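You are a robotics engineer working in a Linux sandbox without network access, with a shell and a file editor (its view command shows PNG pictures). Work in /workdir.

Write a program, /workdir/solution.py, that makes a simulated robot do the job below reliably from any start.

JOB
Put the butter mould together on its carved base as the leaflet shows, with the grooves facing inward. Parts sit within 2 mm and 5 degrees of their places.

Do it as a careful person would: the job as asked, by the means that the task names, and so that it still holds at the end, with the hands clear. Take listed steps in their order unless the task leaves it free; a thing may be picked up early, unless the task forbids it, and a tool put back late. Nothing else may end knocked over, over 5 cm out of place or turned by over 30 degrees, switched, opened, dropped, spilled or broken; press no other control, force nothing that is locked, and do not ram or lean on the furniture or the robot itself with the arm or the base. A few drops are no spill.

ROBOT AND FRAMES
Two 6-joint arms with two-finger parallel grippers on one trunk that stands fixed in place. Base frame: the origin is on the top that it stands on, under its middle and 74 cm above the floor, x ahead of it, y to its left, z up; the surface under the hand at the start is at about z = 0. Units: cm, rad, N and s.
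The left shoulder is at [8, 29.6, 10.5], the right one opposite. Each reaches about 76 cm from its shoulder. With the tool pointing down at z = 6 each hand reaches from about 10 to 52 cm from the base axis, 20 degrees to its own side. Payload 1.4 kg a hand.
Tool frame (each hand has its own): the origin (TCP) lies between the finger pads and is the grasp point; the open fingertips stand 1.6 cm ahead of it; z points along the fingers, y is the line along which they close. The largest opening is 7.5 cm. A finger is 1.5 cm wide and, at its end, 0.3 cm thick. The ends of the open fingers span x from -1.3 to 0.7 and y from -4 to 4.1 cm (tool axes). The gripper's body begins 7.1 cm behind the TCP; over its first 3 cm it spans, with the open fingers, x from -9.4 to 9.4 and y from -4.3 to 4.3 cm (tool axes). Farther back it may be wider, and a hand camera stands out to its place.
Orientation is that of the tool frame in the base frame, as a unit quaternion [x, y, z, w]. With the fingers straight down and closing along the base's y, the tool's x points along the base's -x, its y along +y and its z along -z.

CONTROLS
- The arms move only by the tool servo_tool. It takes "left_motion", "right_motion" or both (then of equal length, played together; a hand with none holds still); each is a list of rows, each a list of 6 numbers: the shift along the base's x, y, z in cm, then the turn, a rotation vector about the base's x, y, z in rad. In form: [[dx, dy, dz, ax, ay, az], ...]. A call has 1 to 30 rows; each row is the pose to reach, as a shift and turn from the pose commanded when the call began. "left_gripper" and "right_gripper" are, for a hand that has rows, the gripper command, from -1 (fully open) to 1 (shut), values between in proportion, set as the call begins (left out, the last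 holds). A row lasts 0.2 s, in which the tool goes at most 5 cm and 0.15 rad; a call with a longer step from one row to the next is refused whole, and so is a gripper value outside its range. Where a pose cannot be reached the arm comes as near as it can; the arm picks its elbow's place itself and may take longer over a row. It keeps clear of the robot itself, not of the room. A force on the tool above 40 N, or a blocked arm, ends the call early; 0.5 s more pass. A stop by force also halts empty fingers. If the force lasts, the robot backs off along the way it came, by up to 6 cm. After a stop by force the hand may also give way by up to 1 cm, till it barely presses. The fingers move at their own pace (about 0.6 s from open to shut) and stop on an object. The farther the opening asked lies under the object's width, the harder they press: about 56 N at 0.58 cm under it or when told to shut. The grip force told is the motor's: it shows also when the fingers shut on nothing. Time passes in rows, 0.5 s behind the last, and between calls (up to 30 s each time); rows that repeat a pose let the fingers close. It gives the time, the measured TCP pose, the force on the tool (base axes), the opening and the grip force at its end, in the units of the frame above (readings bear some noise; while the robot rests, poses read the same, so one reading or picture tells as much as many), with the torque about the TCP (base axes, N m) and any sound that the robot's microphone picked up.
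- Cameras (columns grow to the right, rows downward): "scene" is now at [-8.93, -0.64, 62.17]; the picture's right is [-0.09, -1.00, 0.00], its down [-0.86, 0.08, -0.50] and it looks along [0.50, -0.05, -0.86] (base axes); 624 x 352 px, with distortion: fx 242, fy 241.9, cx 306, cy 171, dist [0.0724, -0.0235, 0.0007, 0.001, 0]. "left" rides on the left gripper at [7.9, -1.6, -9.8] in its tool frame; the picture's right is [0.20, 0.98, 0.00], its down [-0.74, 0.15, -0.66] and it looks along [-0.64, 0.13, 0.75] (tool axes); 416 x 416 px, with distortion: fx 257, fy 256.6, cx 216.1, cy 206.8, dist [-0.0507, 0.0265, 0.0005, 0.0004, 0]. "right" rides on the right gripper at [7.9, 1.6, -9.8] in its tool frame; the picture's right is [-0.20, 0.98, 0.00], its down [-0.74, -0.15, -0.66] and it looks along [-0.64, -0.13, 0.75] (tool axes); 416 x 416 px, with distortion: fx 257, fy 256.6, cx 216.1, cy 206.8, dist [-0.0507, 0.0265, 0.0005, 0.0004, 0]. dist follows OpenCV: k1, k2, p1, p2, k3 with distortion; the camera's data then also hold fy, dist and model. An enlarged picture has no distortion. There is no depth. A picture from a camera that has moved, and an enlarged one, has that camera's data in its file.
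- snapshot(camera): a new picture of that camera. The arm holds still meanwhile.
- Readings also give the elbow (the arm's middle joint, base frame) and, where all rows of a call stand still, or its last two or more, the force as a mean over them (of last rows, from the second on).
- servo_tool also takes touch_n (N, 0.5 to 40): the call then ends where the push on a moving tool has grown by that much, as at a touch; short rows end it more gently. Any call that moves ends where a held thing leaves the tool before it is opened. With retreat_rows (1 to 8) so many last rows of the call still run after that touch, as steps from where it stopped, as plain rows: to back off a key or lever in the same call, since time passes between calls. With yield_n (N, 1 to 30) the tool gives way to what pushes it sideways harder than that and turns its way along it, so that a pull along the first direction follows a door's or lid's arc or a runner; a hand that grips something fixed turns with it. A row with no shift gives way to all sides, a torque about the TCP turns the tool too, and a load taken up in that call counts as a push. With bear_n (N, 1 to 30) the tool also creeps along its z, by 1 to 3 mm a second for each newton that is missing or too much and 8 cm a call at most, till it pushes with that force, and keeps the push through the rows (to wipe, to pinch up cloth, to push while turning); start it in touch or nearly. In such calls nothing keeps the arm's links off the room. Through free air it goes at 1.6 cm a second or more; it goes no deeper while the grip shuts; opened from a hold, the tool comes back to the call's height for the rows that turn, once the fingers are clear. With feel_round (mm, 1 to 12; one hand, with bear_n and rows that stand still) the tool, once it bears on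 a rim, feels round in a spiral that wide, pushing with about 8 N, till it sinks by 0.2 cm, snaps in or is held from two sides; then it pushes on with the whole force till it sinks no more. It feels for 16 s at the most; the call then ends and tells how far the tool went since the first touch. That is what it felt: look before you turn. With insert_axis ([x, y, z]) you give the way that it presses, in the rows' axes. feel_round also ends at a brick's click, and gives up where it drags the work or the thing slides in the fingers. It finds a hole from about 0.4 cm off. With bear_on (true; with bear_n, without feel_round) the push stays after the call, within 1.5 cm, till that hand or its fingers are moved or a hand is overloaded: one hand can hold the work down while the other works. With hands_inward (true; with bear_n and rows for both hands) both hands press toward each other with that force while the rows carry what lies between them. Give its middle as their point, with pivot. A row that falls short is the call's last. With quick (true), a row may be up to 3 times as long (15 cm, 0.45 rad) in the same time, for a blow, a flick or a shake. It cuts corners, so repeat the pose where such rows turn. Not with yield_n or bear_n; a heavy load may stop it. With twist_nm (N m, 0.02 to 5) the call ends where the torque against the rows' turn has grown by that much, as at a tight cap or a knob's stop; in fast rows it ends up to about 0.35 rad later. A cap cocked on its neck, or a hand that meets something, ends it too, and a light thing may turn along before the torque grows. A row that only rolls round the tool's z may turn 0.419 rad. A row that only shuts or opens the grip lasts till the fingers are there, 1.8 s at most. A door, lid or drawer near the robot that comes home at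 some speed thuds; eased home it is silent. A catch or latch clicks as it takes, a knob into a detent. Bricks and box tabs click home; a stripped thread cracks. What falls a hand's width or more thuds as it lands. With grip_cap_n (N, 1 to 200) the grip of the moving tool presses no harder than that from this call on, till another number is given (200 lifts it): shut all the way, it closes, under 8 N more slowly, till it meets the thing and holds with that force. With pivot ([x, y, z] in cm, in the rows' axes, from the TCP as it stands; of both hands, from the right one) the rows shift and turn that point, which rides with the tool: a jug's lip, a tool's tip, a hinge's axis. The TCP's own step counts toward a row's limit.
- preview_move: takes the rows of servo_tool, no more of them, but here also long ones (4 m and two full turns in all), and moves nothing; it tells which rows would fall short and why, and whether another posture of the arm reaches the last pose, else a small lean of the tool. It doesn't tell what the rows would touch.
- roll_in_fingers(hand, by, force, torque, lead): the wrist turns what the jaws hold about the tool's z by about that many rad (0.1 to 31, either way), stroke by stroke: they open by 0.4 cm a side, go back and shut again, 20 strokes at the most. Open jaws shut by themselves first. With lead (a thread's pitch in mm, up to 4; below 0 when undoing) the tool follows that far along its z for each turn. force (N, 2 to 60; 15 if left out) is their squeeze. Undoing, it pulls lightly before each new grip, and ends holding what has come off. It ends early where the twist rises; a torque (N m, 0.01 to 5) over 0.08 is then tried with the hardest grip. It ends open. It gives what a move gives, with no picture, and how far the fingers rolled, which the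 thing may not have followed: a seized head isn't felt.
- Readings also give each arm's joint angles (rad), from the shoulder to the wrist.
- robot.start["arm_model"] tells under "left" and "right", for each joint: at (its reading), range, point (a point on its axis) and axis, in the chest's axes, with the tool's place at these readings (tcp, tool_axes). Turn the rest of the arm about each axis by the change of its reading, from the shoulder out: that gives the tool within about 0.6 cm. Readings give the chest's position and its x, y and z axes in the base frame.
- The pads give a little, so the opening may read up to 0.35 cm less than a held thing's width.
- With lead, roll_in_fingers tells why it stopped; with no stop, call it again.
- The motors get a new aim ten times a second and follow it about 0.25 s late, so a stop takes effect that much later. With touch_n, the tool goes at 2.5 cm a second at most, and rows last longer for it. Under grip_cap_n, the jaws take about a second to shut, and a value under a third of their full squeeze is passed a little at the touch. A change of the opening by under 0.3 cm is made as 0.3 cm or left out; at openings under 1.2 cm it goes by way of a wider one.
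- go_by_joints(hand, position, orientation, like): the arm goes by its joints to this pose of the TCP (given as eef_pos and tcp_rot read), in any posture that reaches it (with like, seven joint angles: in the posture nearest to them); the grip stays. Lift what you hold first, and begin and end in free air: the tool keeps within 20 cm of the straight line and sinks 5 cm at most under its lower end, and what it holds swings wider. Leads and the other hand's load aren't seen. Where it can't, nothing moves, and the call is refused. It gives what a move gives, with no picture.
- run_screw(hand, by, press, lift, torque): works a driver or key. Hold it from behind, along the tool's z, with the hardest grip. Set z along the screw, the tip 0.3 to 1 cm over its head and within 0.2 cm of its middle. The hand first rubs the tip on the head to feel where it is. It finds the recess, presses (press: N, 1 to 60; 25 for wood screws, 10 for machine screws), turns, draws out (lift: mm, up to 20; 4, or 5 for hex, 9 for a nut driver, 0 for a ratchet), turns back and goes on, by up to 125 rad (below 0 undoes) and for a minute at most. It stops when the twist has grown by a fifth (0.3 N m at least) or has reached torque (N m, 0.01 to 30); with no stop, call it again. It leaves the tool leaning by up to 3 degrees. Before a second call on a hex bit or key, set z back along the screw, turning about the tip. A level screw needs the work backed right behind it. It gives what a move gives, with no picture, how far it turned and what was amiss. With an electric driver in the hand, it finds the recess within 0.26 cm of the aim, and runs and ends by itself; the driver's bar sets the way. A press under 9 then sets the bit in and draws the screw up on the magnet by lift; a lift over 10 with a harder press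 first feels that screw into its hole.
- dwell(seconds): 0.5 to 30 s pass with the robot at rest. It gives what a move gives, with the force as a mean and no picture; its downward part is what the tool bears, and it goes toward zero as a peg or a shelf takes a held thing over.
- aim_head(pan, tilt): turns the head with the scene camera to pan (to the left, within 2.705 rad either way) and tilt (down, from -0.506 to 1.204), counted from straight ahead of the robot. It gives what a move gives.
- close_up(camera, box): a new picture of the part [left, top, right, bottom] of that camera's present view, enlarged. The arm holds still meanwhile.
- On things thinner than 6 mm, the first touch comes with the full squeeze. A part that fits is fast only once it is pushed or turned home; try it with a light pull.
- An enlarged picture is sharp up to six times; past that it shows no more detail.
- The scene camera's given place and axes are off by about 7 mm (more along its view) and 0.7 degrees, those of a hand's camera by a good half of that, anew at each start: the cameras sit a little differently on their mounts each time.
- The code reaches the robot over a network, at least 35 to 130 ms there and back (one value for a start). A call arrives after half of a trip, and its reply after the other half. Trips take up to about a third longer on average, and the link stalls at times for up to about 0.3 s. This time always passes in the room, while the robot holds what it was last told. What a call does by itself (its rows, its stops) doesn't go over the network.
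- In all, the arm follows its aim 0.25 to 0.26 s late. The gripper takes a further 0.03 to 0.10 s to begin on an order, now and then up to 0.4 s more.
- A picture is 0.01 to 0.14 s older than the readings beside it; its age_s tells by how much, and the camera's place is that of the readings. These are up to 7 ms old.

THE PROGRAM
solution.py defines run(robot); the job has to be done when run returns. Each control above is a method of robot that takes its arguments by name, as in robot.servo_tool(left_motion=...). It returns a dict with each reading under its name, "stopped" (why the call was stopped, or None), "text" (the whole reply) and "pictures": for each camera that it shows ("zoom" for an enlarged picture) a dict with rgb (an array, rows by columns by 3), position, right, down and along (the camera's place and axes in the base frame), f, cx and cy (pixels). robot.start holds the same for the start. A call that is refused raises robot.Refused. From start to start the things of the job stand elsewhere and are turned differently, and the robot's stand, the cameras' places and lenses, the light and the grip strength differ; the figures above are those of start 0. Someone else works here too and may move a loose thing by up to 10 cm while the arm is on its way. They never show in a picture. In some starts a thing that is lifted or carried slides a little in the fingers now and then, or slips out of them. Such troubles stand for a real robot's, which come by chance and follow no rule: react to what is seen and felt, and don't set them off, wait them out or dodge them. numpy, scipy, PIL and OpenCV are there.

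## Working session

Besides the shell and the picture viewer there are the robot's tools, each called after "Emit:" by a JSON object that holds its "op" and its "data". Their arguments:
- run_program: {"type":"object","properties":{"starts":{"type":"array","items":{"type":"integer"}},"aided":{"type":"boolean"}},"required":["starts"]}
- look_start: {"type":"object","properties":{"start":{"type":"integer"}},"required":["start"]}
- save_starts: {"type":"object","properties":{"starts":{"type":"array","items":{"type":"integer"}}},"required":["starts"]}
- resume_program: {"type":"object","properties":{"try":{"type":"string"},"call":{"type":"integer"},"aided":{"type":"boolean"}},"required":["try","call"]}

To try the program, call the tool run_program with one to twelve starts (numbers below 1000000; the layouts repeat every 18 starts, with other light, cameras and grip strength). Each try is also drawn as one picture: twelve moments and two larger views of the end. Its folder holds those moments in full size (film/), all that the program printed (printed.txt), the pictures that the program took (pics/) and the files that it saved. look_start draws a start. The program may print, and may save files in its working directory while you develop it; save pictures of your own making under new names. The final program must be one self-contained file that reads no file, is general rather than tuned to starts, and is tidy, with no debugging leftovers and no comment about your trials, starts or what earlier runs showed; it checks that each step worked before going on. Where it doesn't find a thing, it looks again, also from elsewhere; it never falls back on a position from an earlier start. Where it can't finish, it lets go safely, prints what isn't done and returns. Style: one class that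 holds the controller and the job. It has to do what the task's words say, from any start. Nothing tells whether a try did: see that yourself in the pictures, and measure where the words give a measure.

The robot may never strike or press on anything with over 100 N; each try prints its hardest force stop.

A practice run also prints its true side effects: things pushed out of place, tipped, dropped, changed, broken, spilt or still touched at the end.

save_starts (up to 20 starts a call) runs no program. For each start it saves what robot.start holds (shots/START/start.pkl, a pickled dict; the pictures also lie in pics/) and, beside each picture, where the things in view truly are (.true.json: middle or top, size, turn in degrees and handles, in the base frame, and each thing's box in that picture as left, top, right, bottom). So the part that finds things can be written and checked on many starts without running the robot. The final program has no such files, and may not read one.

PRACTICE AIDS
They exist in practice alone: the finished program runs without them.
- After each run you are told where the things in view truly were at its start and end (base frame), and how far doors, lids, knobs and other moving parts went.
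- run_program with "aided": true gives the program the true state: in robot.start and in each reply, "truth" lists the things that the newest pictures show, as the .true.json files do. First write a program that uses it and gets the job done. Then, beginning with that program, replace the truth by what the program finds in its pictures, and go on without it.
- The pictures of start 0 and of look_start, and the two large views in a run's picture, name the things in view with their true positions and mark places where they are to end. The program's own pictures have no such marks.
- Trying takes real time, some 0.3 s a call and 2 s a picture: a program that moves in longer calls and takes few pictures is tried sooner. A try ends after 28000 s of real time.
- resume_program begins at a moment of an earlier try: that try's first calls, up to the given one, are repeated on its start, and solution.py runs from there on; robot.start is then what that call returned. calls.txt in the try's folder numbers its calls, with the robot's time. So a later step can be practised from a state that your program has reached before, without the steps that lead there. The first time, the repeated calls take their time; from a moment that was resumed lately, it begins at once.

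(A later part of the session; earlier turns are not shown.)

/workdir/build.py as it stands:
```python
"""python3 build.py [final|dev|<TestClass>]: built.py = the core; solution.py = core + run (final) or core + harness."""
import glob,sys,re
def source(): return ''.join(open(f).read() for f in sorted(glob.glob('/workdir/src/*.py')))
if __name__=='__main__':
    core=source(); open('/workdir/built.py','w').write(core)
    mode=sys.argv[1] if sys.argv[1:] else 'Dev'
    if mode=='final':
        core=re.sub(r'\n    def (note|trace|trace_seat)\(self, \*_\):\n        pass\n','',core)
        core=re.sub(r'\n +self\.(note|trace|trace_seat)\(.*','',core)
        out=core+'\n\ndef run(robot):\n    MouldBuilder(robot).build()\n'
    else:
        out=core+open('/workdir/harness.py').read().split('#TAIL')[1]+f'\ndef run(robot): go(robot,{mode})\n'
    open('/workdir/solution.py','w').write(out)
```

```bash
cd /workdir && cat tmp/t_lying.py && cat tmp/t_plan.py && cat dev.py && cat show.sh && cat ed.py
```

```text
import sys; args=sys.argv[1:]; sys.argv=sys.argv[:1]+['x']; src=open('/workdir/tmp/t_plan.py').read().split('for s in map')[0]; exec(src)
rng=np.random.default_rng(0); stats={}
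for s in map(int,args or range(18)):
    b=setup(s); base=b.base(); b.first_place=base.pose; t=time.time(); pl=b.handier_place(); out=[]
    if pl is not None: base.pose=base.rest=pl
    for kind in SEATS:
      for part in b.named(kind):
        for _ in range(20):
            rest=RESTS[kind][1+rng.integers(2)]
            fr=on_table(kind,turn(Z*(gap(part.rest,np.eye(4))[5]+rng.normal(0,.3)+np.pi*rng.integers(2)))@turn(np.array(rest)*DEG),middle_of(part)[:2]+rng.normal(0,2,2))
            if clearance(fr[None],balls(part.shape,0),b.room+b.fixtures()+[p for p in b.parts if p is not part])[0]>0: break
        part.pose=part.rest=fr; o2=[]
        for n in range(5):
            o=b.plan(part,b.free_seats(kind),b.arms,.07)
            if o.cost==np.inf: o2.append('INF'); o.seat=b.free_seats(kind)[0]; o.goal=o.seat
            else: o2.append(f"{o.cost:.0f}")
            part.pose=part.rest=o.goal if o.seat is None else base.pose@o.goal
            if o.seat is not None: part.seat=o.seat; part.on_base=True; break
        out.append(f"{kind[:2]}{RESTS[kind].index(rest)}:"+'>'.join(o2))
    print(s,round(time.time()-t),' '.join(out))
import sys; sys.path.insert(0,'/workdir')
from dev import *
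G=load_src(); globals().update(G)
np.set_printoptions(precision=2,suppress=True,linewidth=170)
LAY=pickle.load(open('tmp/layouts.pkl','rb'))
print({k:len(g.tools) for k,g in GRIPS.items()})
def setup(s):
    d=glob.glob(f'runs/00[89]_start{s}')
    d=d[0] if d else 'runs/009_start0' 
    log=pickle.load(open(d+'/log.pkl','rb')); r=Replay(log); b=MouldBuilder(r)
    r.i=[e[0] for e in log].index('aim_head'); b.readings=log[r.i-1][2]
    b.map_room()
    b.parts=truth_of(LAY[s],G)
    if not glob.glob(f'runs/00[89]_start{s}'):
        o=[o for o in LAY[s] if 'leaflet' in o['name']][0]
        b.room=[t for t in b.room if t.pose[2,2]>.99]
        f=flat_pose(*o['centre'][:2],0,np.radians(o['yaw']))@pose((0,-9.3,0))
        b.room.append(block(f @ pose(rotation=turn(X * -27 * DEG)), (-22, 22, -1, 25, -12, 31)))
        b.bare=b.table.copy()
    return b
for s in map(int,sys.argv[1:] or range(18)):
    b=setup(s); t=time.time(); out=[]
    for kind in SEATS:
        free=list(SEATS[kind])
        for part in b.named(kind):
            for n in range(4):
                o=b.plan(part,free,b.arms,.07); tw=np.degrees(gap(o.tool,part.pose@o.grip)[5])
                z=o.grip[:3,2]; 
                out.append(f"{kind[:2]}:{o.arm.name[0]}{o.cost:.1f}/{np.degrees(np.arccos(-z[2])):.0f}"+(f'~{tw:.0f}' if abs(tw)>1 else '')+('' if o.seat is not None else f'>({o.goal[0,3]:.0f},{o.goal[1,3]:.0f})'))
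                if o.cost==np.inf: break
                part.pose=part.rest=o.goal if o.seat is None else b.base().pose@o.goal
                if o.seat is not None:
                    free=[f for f in free if f is not o.seat]; break
    print(s,round(time.time()-t,1),' '.join(out))
import sys,pickle,json,time,glob,os
sys.path.insert(0,'/workdir')
from mont import mont
def load_src(names=None):
    import build,importlib
    open('/workdir/built.py','w').write(build.source())
    import built
    return vars(built)
def draw(G,view,things,scale=2,marks=None):
    import cv2,numpy as np
    im=cv2.resize(view.rgb,None,fx=scale,fy=scale,interpolation=cv2.INTER_CUBIC)
    if marks is None:
        if not things: return im
        m=G['outline'](view,things,4)
        for p in m.pixels: cv2.circle(im,tuple(np.round(((p+.5)*scale-.5)*8).astype(int)),4,(0,255,255),-1,cv2.LINE_AA,3)
    else:
        for p,o,me in zip(marks.pixels,marks.open,marks.met):
            c=(90,90,255) if not o else (0,255,0) if me else (255,0,0)
            cv2.circle(im,tuple(np.round(((p+.5)*scale-.5)*8).astype(int)),8,c,-1,cv2.LINE_AA,3)
    return im
class Replay:
    def __init__(s,log): s.log=log; s.i=1; s.start=log[0][2]; s.Refused=KeyError
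    def __getattr__(s,n):
        def f(**kw):
            e=s.log[s.i]; assert e[0]==n,(s.i,e[0],n); s.i+=1; return e[2]
        return f
def truth_of(layout,G):
    import numpy as np
    return [G['new_part'](o['name'].split()[-1],G['flat_pose'](*o['centre'][:2],0,np.radians(o['yaw']))) for o in layout if o['name'].split()[-1] in G['SHAPES']]
def compare(G,parts,truth):
    import numpy as np
    out=[]
    for p in parts:
        t=min((t for t in truth if t.kind==p.kind),key=lambda t:np.linalg.norm(t.pose[:3,3]-p.pose[:3,3]))
        g=min((G['gap'](p.pose,t.pose@G['flat_pose'](0,0,0,a)) for a in((0,) if p.kind=='side' else(0,np.pi))),key=lambda g:np.linalg.norm(g[3:]))
        out.append(np.r_[g[:3],np.degrees(g[3:])])
    return np.array(out)
#!/bin/bash
# show.sh RUN [pattern]: condensed dev log
grep -v '^  File\|^    \|^$' /workdir/runs/$1/dev.txt | sed -E 's/ (tie|board|side|plunger|base):([0-9]+),(0\.[7-9][0-9]|1\.00)//g' | grep -E "${2:-.}" | cut -c1-200
import os
os.chdir('/workdir')
def edit(p,*pairs):
    s=open(p).read()
    for a,b in pairs:
        assert s.count(a)==1,(p,a,s.count(a))
        s=s.replace(a,b)
    open(p,'w').write(s)
def between(p,a,b,new):
    s=open(p).read(); assert s.count(a)==1,(p,a,s.count(a)); i=s.index(a); j=s.index(b,i+len(a)) if b else len(s)
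    open(p,'w').write(s[:i]+new+s[j:])
```

```bash
cd /workdir && python3 build.py Dev && nproc && free -g
```

```text
2
               total        used        free      shared  buff/cache   available
Mem:               3           0           3           0           0           3
Swap:              0           0           0
```

Emit:
{"op": "run_program", "data": {"starts": [54,59,60,65]}}

```text
start 54: the program ran to its end; ended at 383 s after 262 calls; force stops 0; side effects: none; picture: runs/015_start54/film.png
truly, at the start (base frame, cm): carved mould base middle [33.6, -8.9, 1.1], turned -9.0 degrees; grooved mould side middle [12.6, -14.0, 3.1], turned -41.0 degrees; mould end board middle [23.5, -25.0, 2.7], turned -60.0 degrees; brass tie middle [50.4, -23.1, 1.3], turned 14.0 degrees; grooved mould side middle [12.3, 7.9, 3.1], turned -15.0 degrees; mould end board middle [27.3, -29.7, 2.7], turned -10.0 degrees; brass tie middle [63.9, -19.1, 1.3], turned 180.0 degrees; butter plunger middle [25.7, 12.9, 4.2], turned -161.0 degrees; butter mould leaflet middle [55.2, 11.3, 13.3], turned -43.0 degrees; coarse salt crock middle [14.1, 52.3, 6.0], turned -30.0 degrees
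truly, at the end (base frame, cm): carved mould base middle [33.6, -8.9, 1.1], turned -9.0 degrees; grooved mould side middle [34.2, -5.3, 4.5], turned 171.0 degrees; mould end board middle [27.9, -8.0, 4.9], turned -9.0 degrees; brass tie middle [26.4, -7.8, 7.1], turned 171.0 degrees; grooved mould side middle [33.1, -12.6, 4.5], turned -9.0 degrees; mould end board middle [39.4, -9.8, 4.9], turned -9.0 degrees; brass tie middle [41.1, -10.0, 7.1], turned 171.0 degrees; butter plunger middle [33.7, -8.9, 6.4], turned 171.0 degrees; coarse salt crock middle [14.1, 52.3, 6.0], turned -30.0 degrees
The butter mould is put together.
calls 263 real 496 cpu 46 seated 7

start 59: the program ran to its end; ended at 465 s after 304 calls; force stops 0; side effects: none; picture: runs/015_start59/film.png
truly, at the start (base frame, cm): carved mould base middle [42.4, -12.8, 1.1], turned -20.0 degrees; grooved mould side middle [13.2, -16.9, 3.1], turned -70.0 degrees; mould end board middle [51.2, -31.3, 2.7], turned -72.0 degrees; brass tie middle [68.9, -29.4, 1.3], turned 23.0 degrees; grooved mould side middle [25.7, 7.0, 3.1], turned -38.0 degrees; mould end board middle [57.8, -36.3, 2.7], turned -56.0 degrees; brass tie middle [28.8, -21.5, 1.3], turned 35.0 degrees; butter plunger middle [38.9, 21.7, 4.2], turned 83.0 degrees; coarse salt crock middle [21.2, 45.3, 6.0], turned -30.0 degrees; butter mould leaflet middle [62.0, 3.6, 13.3], turned -45.0 degrees
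truly, at the end (base frame, cm): carved mould base middle [42.4, -12.8, 1.1], turned -20.0 degrees; grooved mould side middle [43.6, -9.4, 4.5], turned 160.0 degrees; mould end board middle [36.9, -10.9, 4.9], turned -19.0 degrees; brass tie middle [49.7, -15.5, 7.1], turned 159.0 degrees; grooved mould side middle [41.1, -16.4, 4.5], turned -20.0 degrees; mould end board middle [47.9, -14.9, 4.9], turned -19.0 degrees; brass tie middle [35.4, -10.4, 7.1], turned 161.0 degrees; butter plunger middle [42.3, -12.9, 6.4], turned -20.0 degrees; coarse salt crock middle [21.2, 45.3, 6.0], turned -30.0 degrees
139 the right hand does not see the parts where they were
The butter mould is put together.
calls 305 real 614 cpu 47 seated 7

start 60: the program ran to its end; ended at 441 s after 292 calls; force stops 0; side effects: none; picture: runs/015_start60/film.png
truly, at the start (base frame, cm): carved mould base middle [25.4, -9.6, 1.1], turned -140.0 degrees; grooved mould side middle [3.7, -14.1, 3.1], turned -36.0 degrees; mould end board middle [35.4, -31.5, 2.7], turned -53.0 degrees; brass tie middle [46.8, -22.2, 1.3], turned 16.0 degrees; grooved mould side middle [10.7, 4.5, 3.1], turned -73.0 degrees; mould end board middle [35.3, -38.9, 2.7], turned -22.0 degrees; brass tie middle [16.2, -24.6, 1.3], turned 110.0 degrees; butter plunger middle [21.6, 23.5, 4.2], turned -43.0 degrees; coarse salt crock middle [10.6, 48.8, 6.0], turned -30.0 degrees; butter mould leaflet middle [51.6, 8.1, 13.3], turned -44.0 degrees
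truly, at the end (base frame, cm): carved mould base middle [25.4, -9.6, 1.1], turned -140.0 degrees; grooved mould side middle [27.8, -12.4, 4.5], turned 40.0 degrees; mould end board middle [21.0, -13.3, 4.9], turned 40.0 degrees; brass tie middle [19.7, -14.3, 7.1], turned 40.0 degrees; grooved mould side middle [23.0, -6.7, 4.5], turned -140.0 degrees; mould end board middle [29.9, -5.9, 4.9], turned -140.0 degrees; brass tie middle [31.1, -4.8, 7.1], turned 39.0 degrees; butter plunger middle [25.4, -9.6, 6.4], turned -140.0 degrees; coarse salt crock middle [10.6, 48.8, 6.0], turned -30.0 degrees
The butter mould is put together.
calls 293 real 542 cpu 52 seated 7

start 65: the program ran to its end; ended at 451 s after 326 calls; force stops 0; side effects: none; picture: runs/015_start65/film.png
truly, at the start (base frame, cm): carved mould base middle [39.1, -14.5, 1.1], turned -78.0 degrees; grooved mould side middle [14.1, -4.1, 3.1], turned -37.0 degrees; mould end board middle [44.6, -30.6, 2.7], turned -71.0 degrees; brass tie middle [44.3, -40.3, 1.3], turned -125.0 degrees; grooved mould side middle [20.3, -2.5, 3.1], turned -50.0 degrees; mould end board middle [56.0, -30.3, 2.7], turned -7.0 degrees; brass tie middle [65.7, -36.7, 1.3], turned -114.0 degrees; butter plunger middle [29.5, 3.7, 4.2], turned 135.0 degrees; coarse salt crock middle [21.2, 45.3, 6.0], turned -30.0 degrees; butter mould leaflet middle [62.6, -1.8, 13.3], turned -51.0 degrees
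truly, at the end (base frame, cm): carved mould base middle [39.1, -14.5, 1.1], turned -78.0 degrees; grooved mould side middle [35.4, -15.2, 4.5], turned -78.0 degrees; mould end board middle [40.3, -20.2, 4.9], turned -78.0 degrees; brass tie middle [40.6, -21.8, 7.1], turned -78.0 degrees; grooved mould side middle [42.7, -13.8, 4.5], turned 102.0 degrees; mould end board middle [37.9, -8.8, 4.9], turned -78.0 degrees; brass tie middle [37.6, -7.2, 7.1], turned -78.0 degrees; butter plunger middle [39.8, -36.7, 2.2], turned 56.0 degrees; coarse salt crock middle [21.2, 45.3, 6.0], turned -30.0 degrees
256 the right hand does not see the parts where they were
282 out of the right arm's reach
290 the plunger slipped out of the fingers
296 no way to take the plunger
301 no way to take the plunger
306 no way to take the plunger
311 no way to take the plunger
316 no way to take the plunger
321 no way to take the plunger
326 no way to take the plunger
calls 327 real 613 cpu 61 seated 6
```

```bash
cd /workdir && ./show.sh 015_start65 | awk '$1>=235' | head -70; echo ------; ./show.sh 015_start59 | awk '$1>=125 && $1<=160'
```

```text
235 351s   look47 r sw=0.00 hand[-0.1 -0.3 -0.6 | -0.12 0.14 -0.00] st=0.4
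238 357s at grip [0.6 -0.9 0.3 | -0.17 -0.06 0.02] F [-2.0, -1.4, -0.4] w 5.04
240 360s plan plunger at [29.51  4.78] n=1 right cost 0.4 slant 15 twist -0 pad [-0.   0.   7.1] -> seat [0.  0.  2.2]
245 365s   look48 r sw=0.12 hand[-1.9 1.2 2.0 | 0.26 -0.27 0.16] st=1.3 load[0.2 -0.3 -0.4 | 0.21 -0.15 0.31]
249 371s   look49 r sw=0.00 hand[0.5 -0.6 -0.1 | -0.12 -0.17 -0.18] st=0.8 load[-0.3 -0.0 0.5 | 0.01 0.14 -0.01]
252 375s   look50 r sw=0.00 hand[-0.1 0.1 -0.2 | -0.01 -0.01 -0.01] st=0.3 load[0.0 0.0 0.2 | 0.02 -0.11 -0.07]
252 375s hover seen [0.1 -1.9 0.2 | -0.36 -0.08 0.02] F [-0.4, 0.8, 1.0] w 2.83
253 381s entered [-0.6 -1.4 3.0 | -0.48 -0.09 0.02] F [-4.0, -1.7, -3.4] w 2.83
256 385s   look51 r sw=0.00 hand[0.0 -0.1 1.5 | 0.07 -0.31 -0.06] st=1.0 tie:120,0.62 tie:122,0.35 side:33,0.48 board:40,0.38 board:37,0.34 side:153,0.45 load[0.1 -0.3 0.6 | 0.38 -1.50 0.14]
256 385s   look52 r sw=0.10 hand[-1.4 -0.5 -1.6 | 0.10 0.45 -0.37] st=1.7 tie:112,0.69 tie:115,0.30 board:37,0.59 board:39,0.29 base:135,0.65 side:168,0.44 load[-1.2 -0.4 0.7 | 0.53 -0.71 0.98]
256 385s   look53 r sw=0.20 hand[-1.4 -0.5 -1.6 | 0.10 0.45 -0.37] st=1.7 tie:112,0.69 tie:115,0.30 board:37,0.59 board:39,0.29 base:135,0.65 side:168,0.44 load[-1.2 -0.4 0.7 | 0.53 -0.71 0.98]
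256 385s TROUBLE the right hand does not see the parts where they were
263 393s survey: tie(40.7,-20.5,7.2)S tie(37.6,-5.8,7.1)S side(42.8,-12.4,4.6)S plunger(22.0,-39.9,25.0)T21 board(40.4,-18.8,5.0)S board(38.0,-7.4,5.0)S base(39.3,-13.1,1.1) side(35.5,-13.9,4.6)S
263 393s plan plunger at [ 23.3 -40.7] n=1 right cost 0.3 slant 15 twist -0 pad [0.02 0.02 7.12] -> seat [0.  0.  2.2]
267 397s   look54 r sw=0.47 hand[1.8 15.7 3.8 | 1.52 1.57 -1.18] st=1.7 load[4.8 0.1 -0.9 | 0.15 -4.58 -0.22]
271 403s   look55 r sw=0.00 hand[-1.3 -0.1 -2.4 | -0.13 -0.80 0.41] st=2.9 load[-3.8 -0.5 0.2 | 0.87 -0.52 0.13]
274 408s   look56 r sw=0.00 hand[-0.2 -0.0 0.3 | 0.06 -0.18 0.03] st=0.7 load[-0.1 0.1 0.2 | 0.20 0.08 0.11]
274 408s hover seen [-0.7 -1.0 -2.3 | -0.11 0.57 -0.24] F [2.1, 1.6, 0.2] w 2.83
275 413s entered [-0.1 -3.1 1.5 | -0.99 -0.05 0.03] F [-2.3, -0.3, -0.6] w 2.83
278 416s   look57 r sw=0.00 hand[0.2 -0.7 -0.3 | 0.03 0.03 -0.18] st=0.5 tie:113,0.67 side:135,0.66 load[0.5 -0.3 -1.8 | 0.41 -2.76 -0.33]
278 416s   look58 r sw=0.10 hand[-1.2 -0.7 0.6 | -0.05 -0.28 -0.07] st=1.4 side:130,0.65 load[-0.2 -0.5 -0.3 | 0.88 -4.36 1.32]
278 416s down seen [-0.1 -9.9 51.1 | -10.76 -0.81 -1.80] F [-4.5, 0.4, 21.1] w 2.85
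282 423s   look59 r sw=0.00 hand[0.5 0.2 1.1 | 0.11 -0.50 -0.03] st=1.5 side:67,0.62 plunger:116,0.61 board:36,0.69 side:134,0.64 load[-0.0 0.4 1.4 | -0.35 -1.69 -1.62]
282 423s down seen [-1.8 -7.5 48.7 | -7.94 0.49 1.36] F [-4.6, 2.2, 21.4] w 2.85
282 423s TROUBLE out of the right arm's reach
289 430s seat side 84 0.98 [-0.7 -0.5 1.3 | -1.32 0.79 -0.40]
289 430s survey: tie(41.1,-20.4,7.2)S tie(38.4,-5.6,7.2)S side(43.0,-12.3,4.6)S plunger(22.8,-41.2,26.2)T31 board(40.6,-18.8,5.0)S board(38.3,-7.4,5.0)S base(39.5,-13.1,1.1) side(35.9,-13.9,4.6)S
289 430s plan plunger at [ 24.54 -42.5 ] n=1 right cost 8.1 slant 4 twist -0 pad [ 0.07 -0.03  7.19] -> rest [ 27.  -24.5  -0. ]
290 434s TROUBLE the plunger slipped out of the fingers
296 437s survey: tie(41.0,-20.4,7.2)S tie(38.0,-5.8,7.1)S side(43.0,-12.3,4.6)S board(40.7,-18.8,5.1)S board(38.1,-7.4,5.0)S base(39.4,-13.1,1.1) side(35.9,-13.9,4.6)S plunger(40.4,-35.5,2.3)T101
296 437s plan plunger none
296 437s TROUBLE no way to take the plunger
301 437s survey: tie(41.0,-20.4,7.2)S tie(38.0,-5.8,7.1)S side(43.0,-12.3,4.6)S board(40.7,-18.8,5.1)S board(38.2,-7.4,5.0)S base(39.4,-13.0,1.1) side(35.9,-13.9,4.6)S plunger(40.4,-35.5,2.3)T101
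301 437s plan plunger none
301 437s TROUBLE no way to take the plunger
306 437s survey: tie(41.0,-20.4,7.2)S tie(38.0,-5.8,7.1)S side(43.0,-12.3,4.6)S board(40.7,-18.8,5.1)S board(38.2,-7.4,5.0)S base(39.4,-13.0,1.1) side(35.9,-13.9,4.6)S plunger(40.3,-35.5,2.3)T101
306 437s plan plunger none
306 437s TROUBLE no way to take the plunger
311 437s survey: tie(41.0,-20.4,7.2)S tie(38.0,-5.8,7.1)S side(43.0,-12.3,4.6)S board(40.7,-18.8,5.1)S board(38.2,-7.4,5.0)S base(39.4,-13.0,1.1) side(35.9,-13.9,4.6)S plunger(40.3,-35.5,2.3)T101
311 437s plan plunger none
311 437s TROUBLE no way to take the plunger
316 437s survey: tie(41.0,-20.4,7.2)S tie(38.0,-5.8,7.1)S side(43.0,-12.3,4.6)S board(40.7,-18.8,5.1)S board(38.2,-7.4,5.0)S base(39.4,-13.0,1.1) side(35.9,-13.9,4.6)S plunger(40.3,-35.5,2.3)T101
316 437s plan plunger none
316 437s TROUBLE no way to take the plunger
321 437s survey: tie(41.0,-20.4,7.2)S tie(38.0,-5.8,7.1)S side(43.0,-12.3,4.6)S board(40.7,-18.8,5.1)S board(38.2,-7.4,5.0)S base(39.4,-13.0,1.1) side(35.9,-13.9,4.6)S plunger(40.3,-35.5,2.3)T101
321 437s plan plunger none
321 437s TROUBLE no way to take the plunger
326 437s survey: tie(41.0,-20.4,7.2)S tie(38.0,-5.8,7.1)S side(43.0,-12.3,4.6)S board(40.7,-18.8,5.1)S board(38.2,-7.4,5.0)S base(39.4,-13.0,1.1) side(35.9,-13.9,4.6)S plunger(40.3,-35.5,2.3)T101
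326 437s plan plunger none
326 437s TROUBLE no way to take the plunger
------
126 188s   look22 r sw=0.15 hand[0.6 0.6 -1.9 | -0.01 0.40 -0.09] st=0.8
126 188s plan board at [ 59.21 -36.27] n=1 right cost 2.2 slant 30 twist 0 pad [0.  0.  4.4] -> seat [-5.8  0.   2.2]
129 192s   look23 r sw=0.12 hand[1.6 -2.8 7.5 | -0.16 -1.10 -0.21] st=2.6
132 199s at grip [-0.2 0.4 -0.6 | 0.13 0.07 -0.12] F [-1.8, 1.0, -1.0] w 2.81
134 201s plan board at [ 59.24 -36.03] n=1 right cost 1.3 slant 30 twist 0 pad [0.  0.  4.4] -> seat [-5.8  0.   2.2]
139 206s   look24 r sw=0.13 hand[-18.8 -5.2 -30.1 | -1.87 6.95 0.16] st=10.8 side:124,0.63 load[-7.1 -0.3 -8.4 | -0.13 -2.33 -0.10]
139 206s   look25 r sw=0.23 hand[-19.2 -5.0 -30.7 | -1.73 6.86 0.07] st=10.8 load[-7.2 -0.3 -7.6 | -0.07 -1.77 -0.16]
139 206s TROUBLE the right hand does not see the parts where they were
147 211s survey: board(22.2,-41.6,27.6)T12 board(38.2,-10.9,4.9)S plunger(40.3,21.8,4.2) side(42.4,-16.3,4.5)S tie(70.3,-29.6,1.3) base(43.7,-12.8,1.1) side(44.9,-9.3,4.5)S tie(29.9,-21.4,1.3)
147 211s plan board at [ 22.63 -41.98] n=1 right cost 1.3 slant 30 twist 3 pad [0.  0.  4.4] -> seat [-5.8  0.   2.2]
151 217s   look26 r sw=0.50 hand[10.6 4.1 2.0 | -0.46 -5.04 -2.40] st=2.6 load[-3.1 -0.2 -2.2 | 0.27 -1.08 -0.25]
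155 223s   look27 r sw=0.00 hand[-2.0 1.0 -1.2 | -0.01 0.11 -0.09] st=1.3 load[-0.3 0.2 -0.8 | 0.10 -0.21 -0.21]
158 228s   look28 r sw=0.00 hand[-0.6 1.5 -0.0 | 0.04 -0.05 0.19] st=1.1 load[-0.1 0.1 -0.0 | 0.08 -0.02 -0.17]
158 228s hover seen [0.8 -0.1 1.5 | -0.09 0.43 0.10] F [2.0, 0.4, 1.2] w 0.7
159 233s entered [0.2 1.3 3.1 | -0.50 0.15 -0.06] F [5.8, 1.9, 1.4] w 0.7
```

View /workdir/runs/015_start65/film.png

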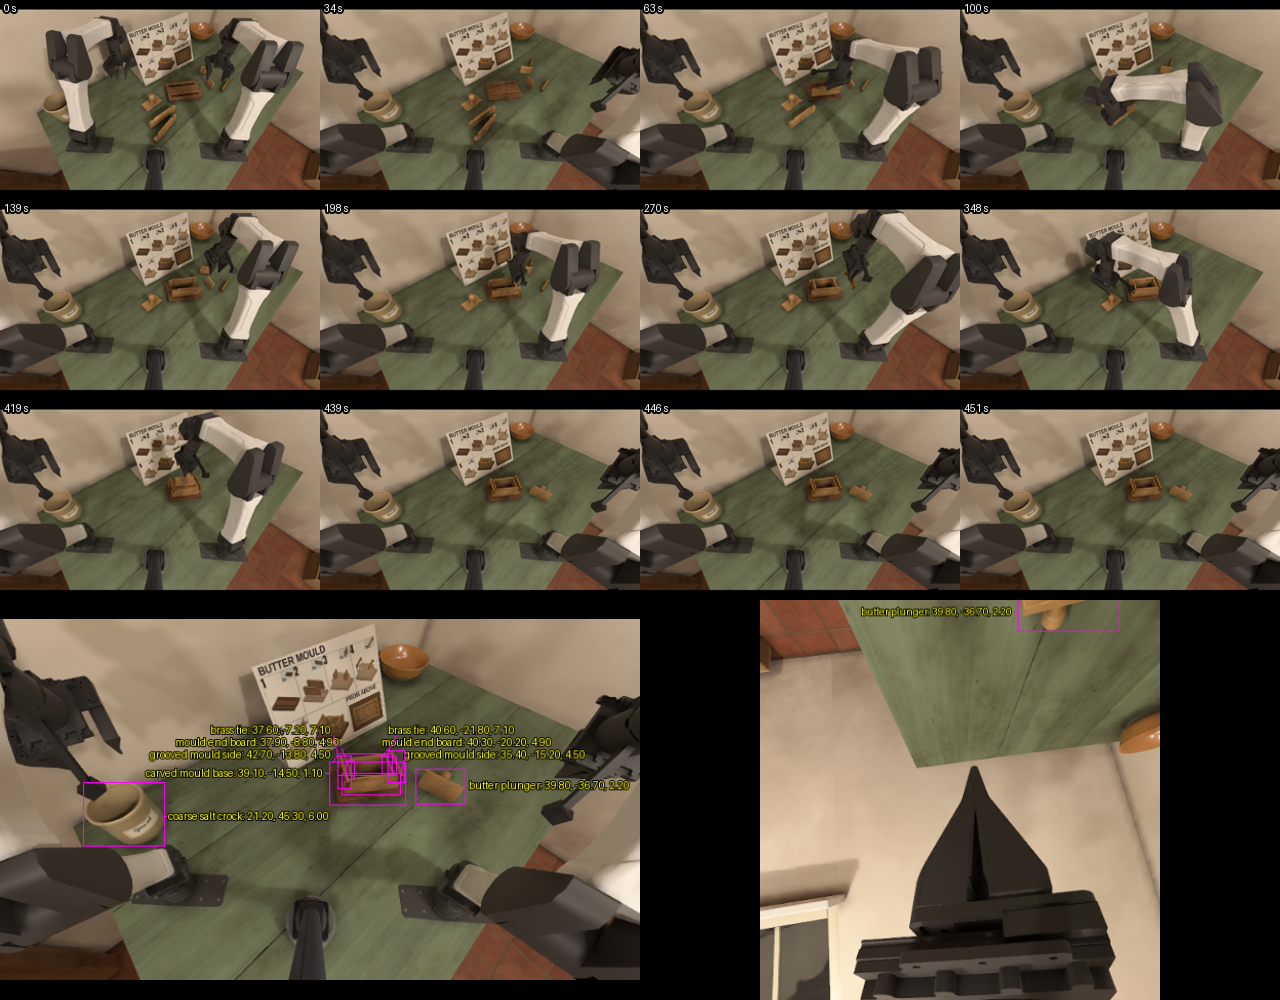

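```bash
cd /workdir && python3 -c "
import cv2,numpy as np
ims=[cv2.imread(f'runs/015_start65/look{n:03d}.jpg') for n in (50,51)]
cv2.imwrite('tmp/v.jpg',np.vstack(ims)); print(ims[0].shape)
ims=[cv2.imread(f'runs/015_start65/look{n:03d}.jpg') for n in (56,57)]
cv2.imwrite('tmp/v2.jpg',np.vstack(ims))"; grep -h -B1 -A1 "entered" runs/01[345]_*/dev.txt | grep -h "w 2.8" | cut -c1-150
```

```text
(832, 1717, 3)
308 452s hover seen [1.1 -0.2 -1.0 | 0.05 -0.17 -0.27] F [0.8, -0.3, -0.9] w 2.82
309 457s entered [0.1 -0.2 0.9 | -0.10 -0.03 0.23] F [-0.3, -0.3, -1.1] w 2.82
259 367s hover seen [0.5 0.6 -0.4 | -0.09 0.11 0.17] F [0.6, -0.8, -0.8] w 2.83
260 372s entered [1.3 -0.2 0.7 | 0.14 -0.27 0.36] F [1.8, 0.0, 1.0] w 2.83
293 413s hover seen [2.4 0.4 -0.5 | 0.04 -0.18 0.41] F [-0.9, -0.3, -0.4] w 2.86
294 418s entered [0.1 -0.4 0.4 | -0.37 -0.08 0.12] F [-0.6, 0.4, -1.7] w 2.86
285 422s hover seen [-0.3 1.7 0.2 | 0.42 -0.11 0.10] F [2.1, -0.5, 0.2] w 2.81
286 428s entered [-0.4 0.2 -1.0 | -0.13 0.07 0.03] F [3.0, -1.7, 0.0] w 2.81
263 372s hover seen [-0.2 0.5 -1.1 | 0.24 0.02 -0.01] F [3.8, 0.2, 2.1] w 2.84
264 377s entered [2.0 1.1 1.4 | 0.02 -0.40 0.34] F [-5.6, -2.3, -4.1] w 2.84
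248 366s hover seen [0.8 -0.3 -1.1 | 0.16 0.04 -0.21] F [0.4, 0.6, -2.4] w 2.84
249 371s entered [0.6 0.7 -1.1 | 0.16 -0.37 -0.05] F [-0.6, -0.4, -2.5] w 2.84
264 397s hover seen [-0.3 1.3 -2.9 | 0.45 -0.01 -0.18] F [2.8, -1.4, 1.1] w 2.81
265 402s entered [-0.9 2.1 2.1 | 0.55 0.56 0.01] F [5.6, -6.4, 2.1] w 2.81
277 421s hover seen [2.7 -1.9 -4.5 | -1.02 -0.36 0.17] F [-0.1, 0.9, -1.4] w 2.81
278 426s entered [0.4 1.3 0.8 | 0.56 0.27 0.23] F [0.1, -0.2, -0.6] w 2.81
288 442s hover seen [5.6 -0.6 -2.6 | 0.04 -3.56 0.95] F [1.6, -0.4, -1.1] w 2.81
290 449s entered [1.5 -1.4 -1.7 | 0.11 -0.29 0.36] F [-4.5, 3.3, -2.8] w 2.81
279 421s hover seen [1.6 0.8 0.0 | -0.22 0.12 0.24] F [0.8, -2.1, -0.4] w 2.84
280 426s entered [0.1 0.9 1.2 | -0.09 0.05 0.34] F [0.3, -0.5, -0.8] w 2.84
252 375s hover seen [0.1 -1.9 0.2 | -0.36 -0.08 0.02] F [-0.4, 0.8, 1.0] w 2.83
253 381s entered [-0.6 -1.4 3.0 | -0.48 -0.09 0.02] F [-4.0, -1.7, -3.4] w 2.83
274 408s hover seen [-0.7 -1.0 -2.3 | -0.11 0.57 -0.24] F [2.1, 1.6, 0.2] w 2.83
275 413s entered [-0.1 -3.1 1.5 | -0.99 -0.05 0.03] F [-2.3, -0.3, -0.6] w 2.83
```

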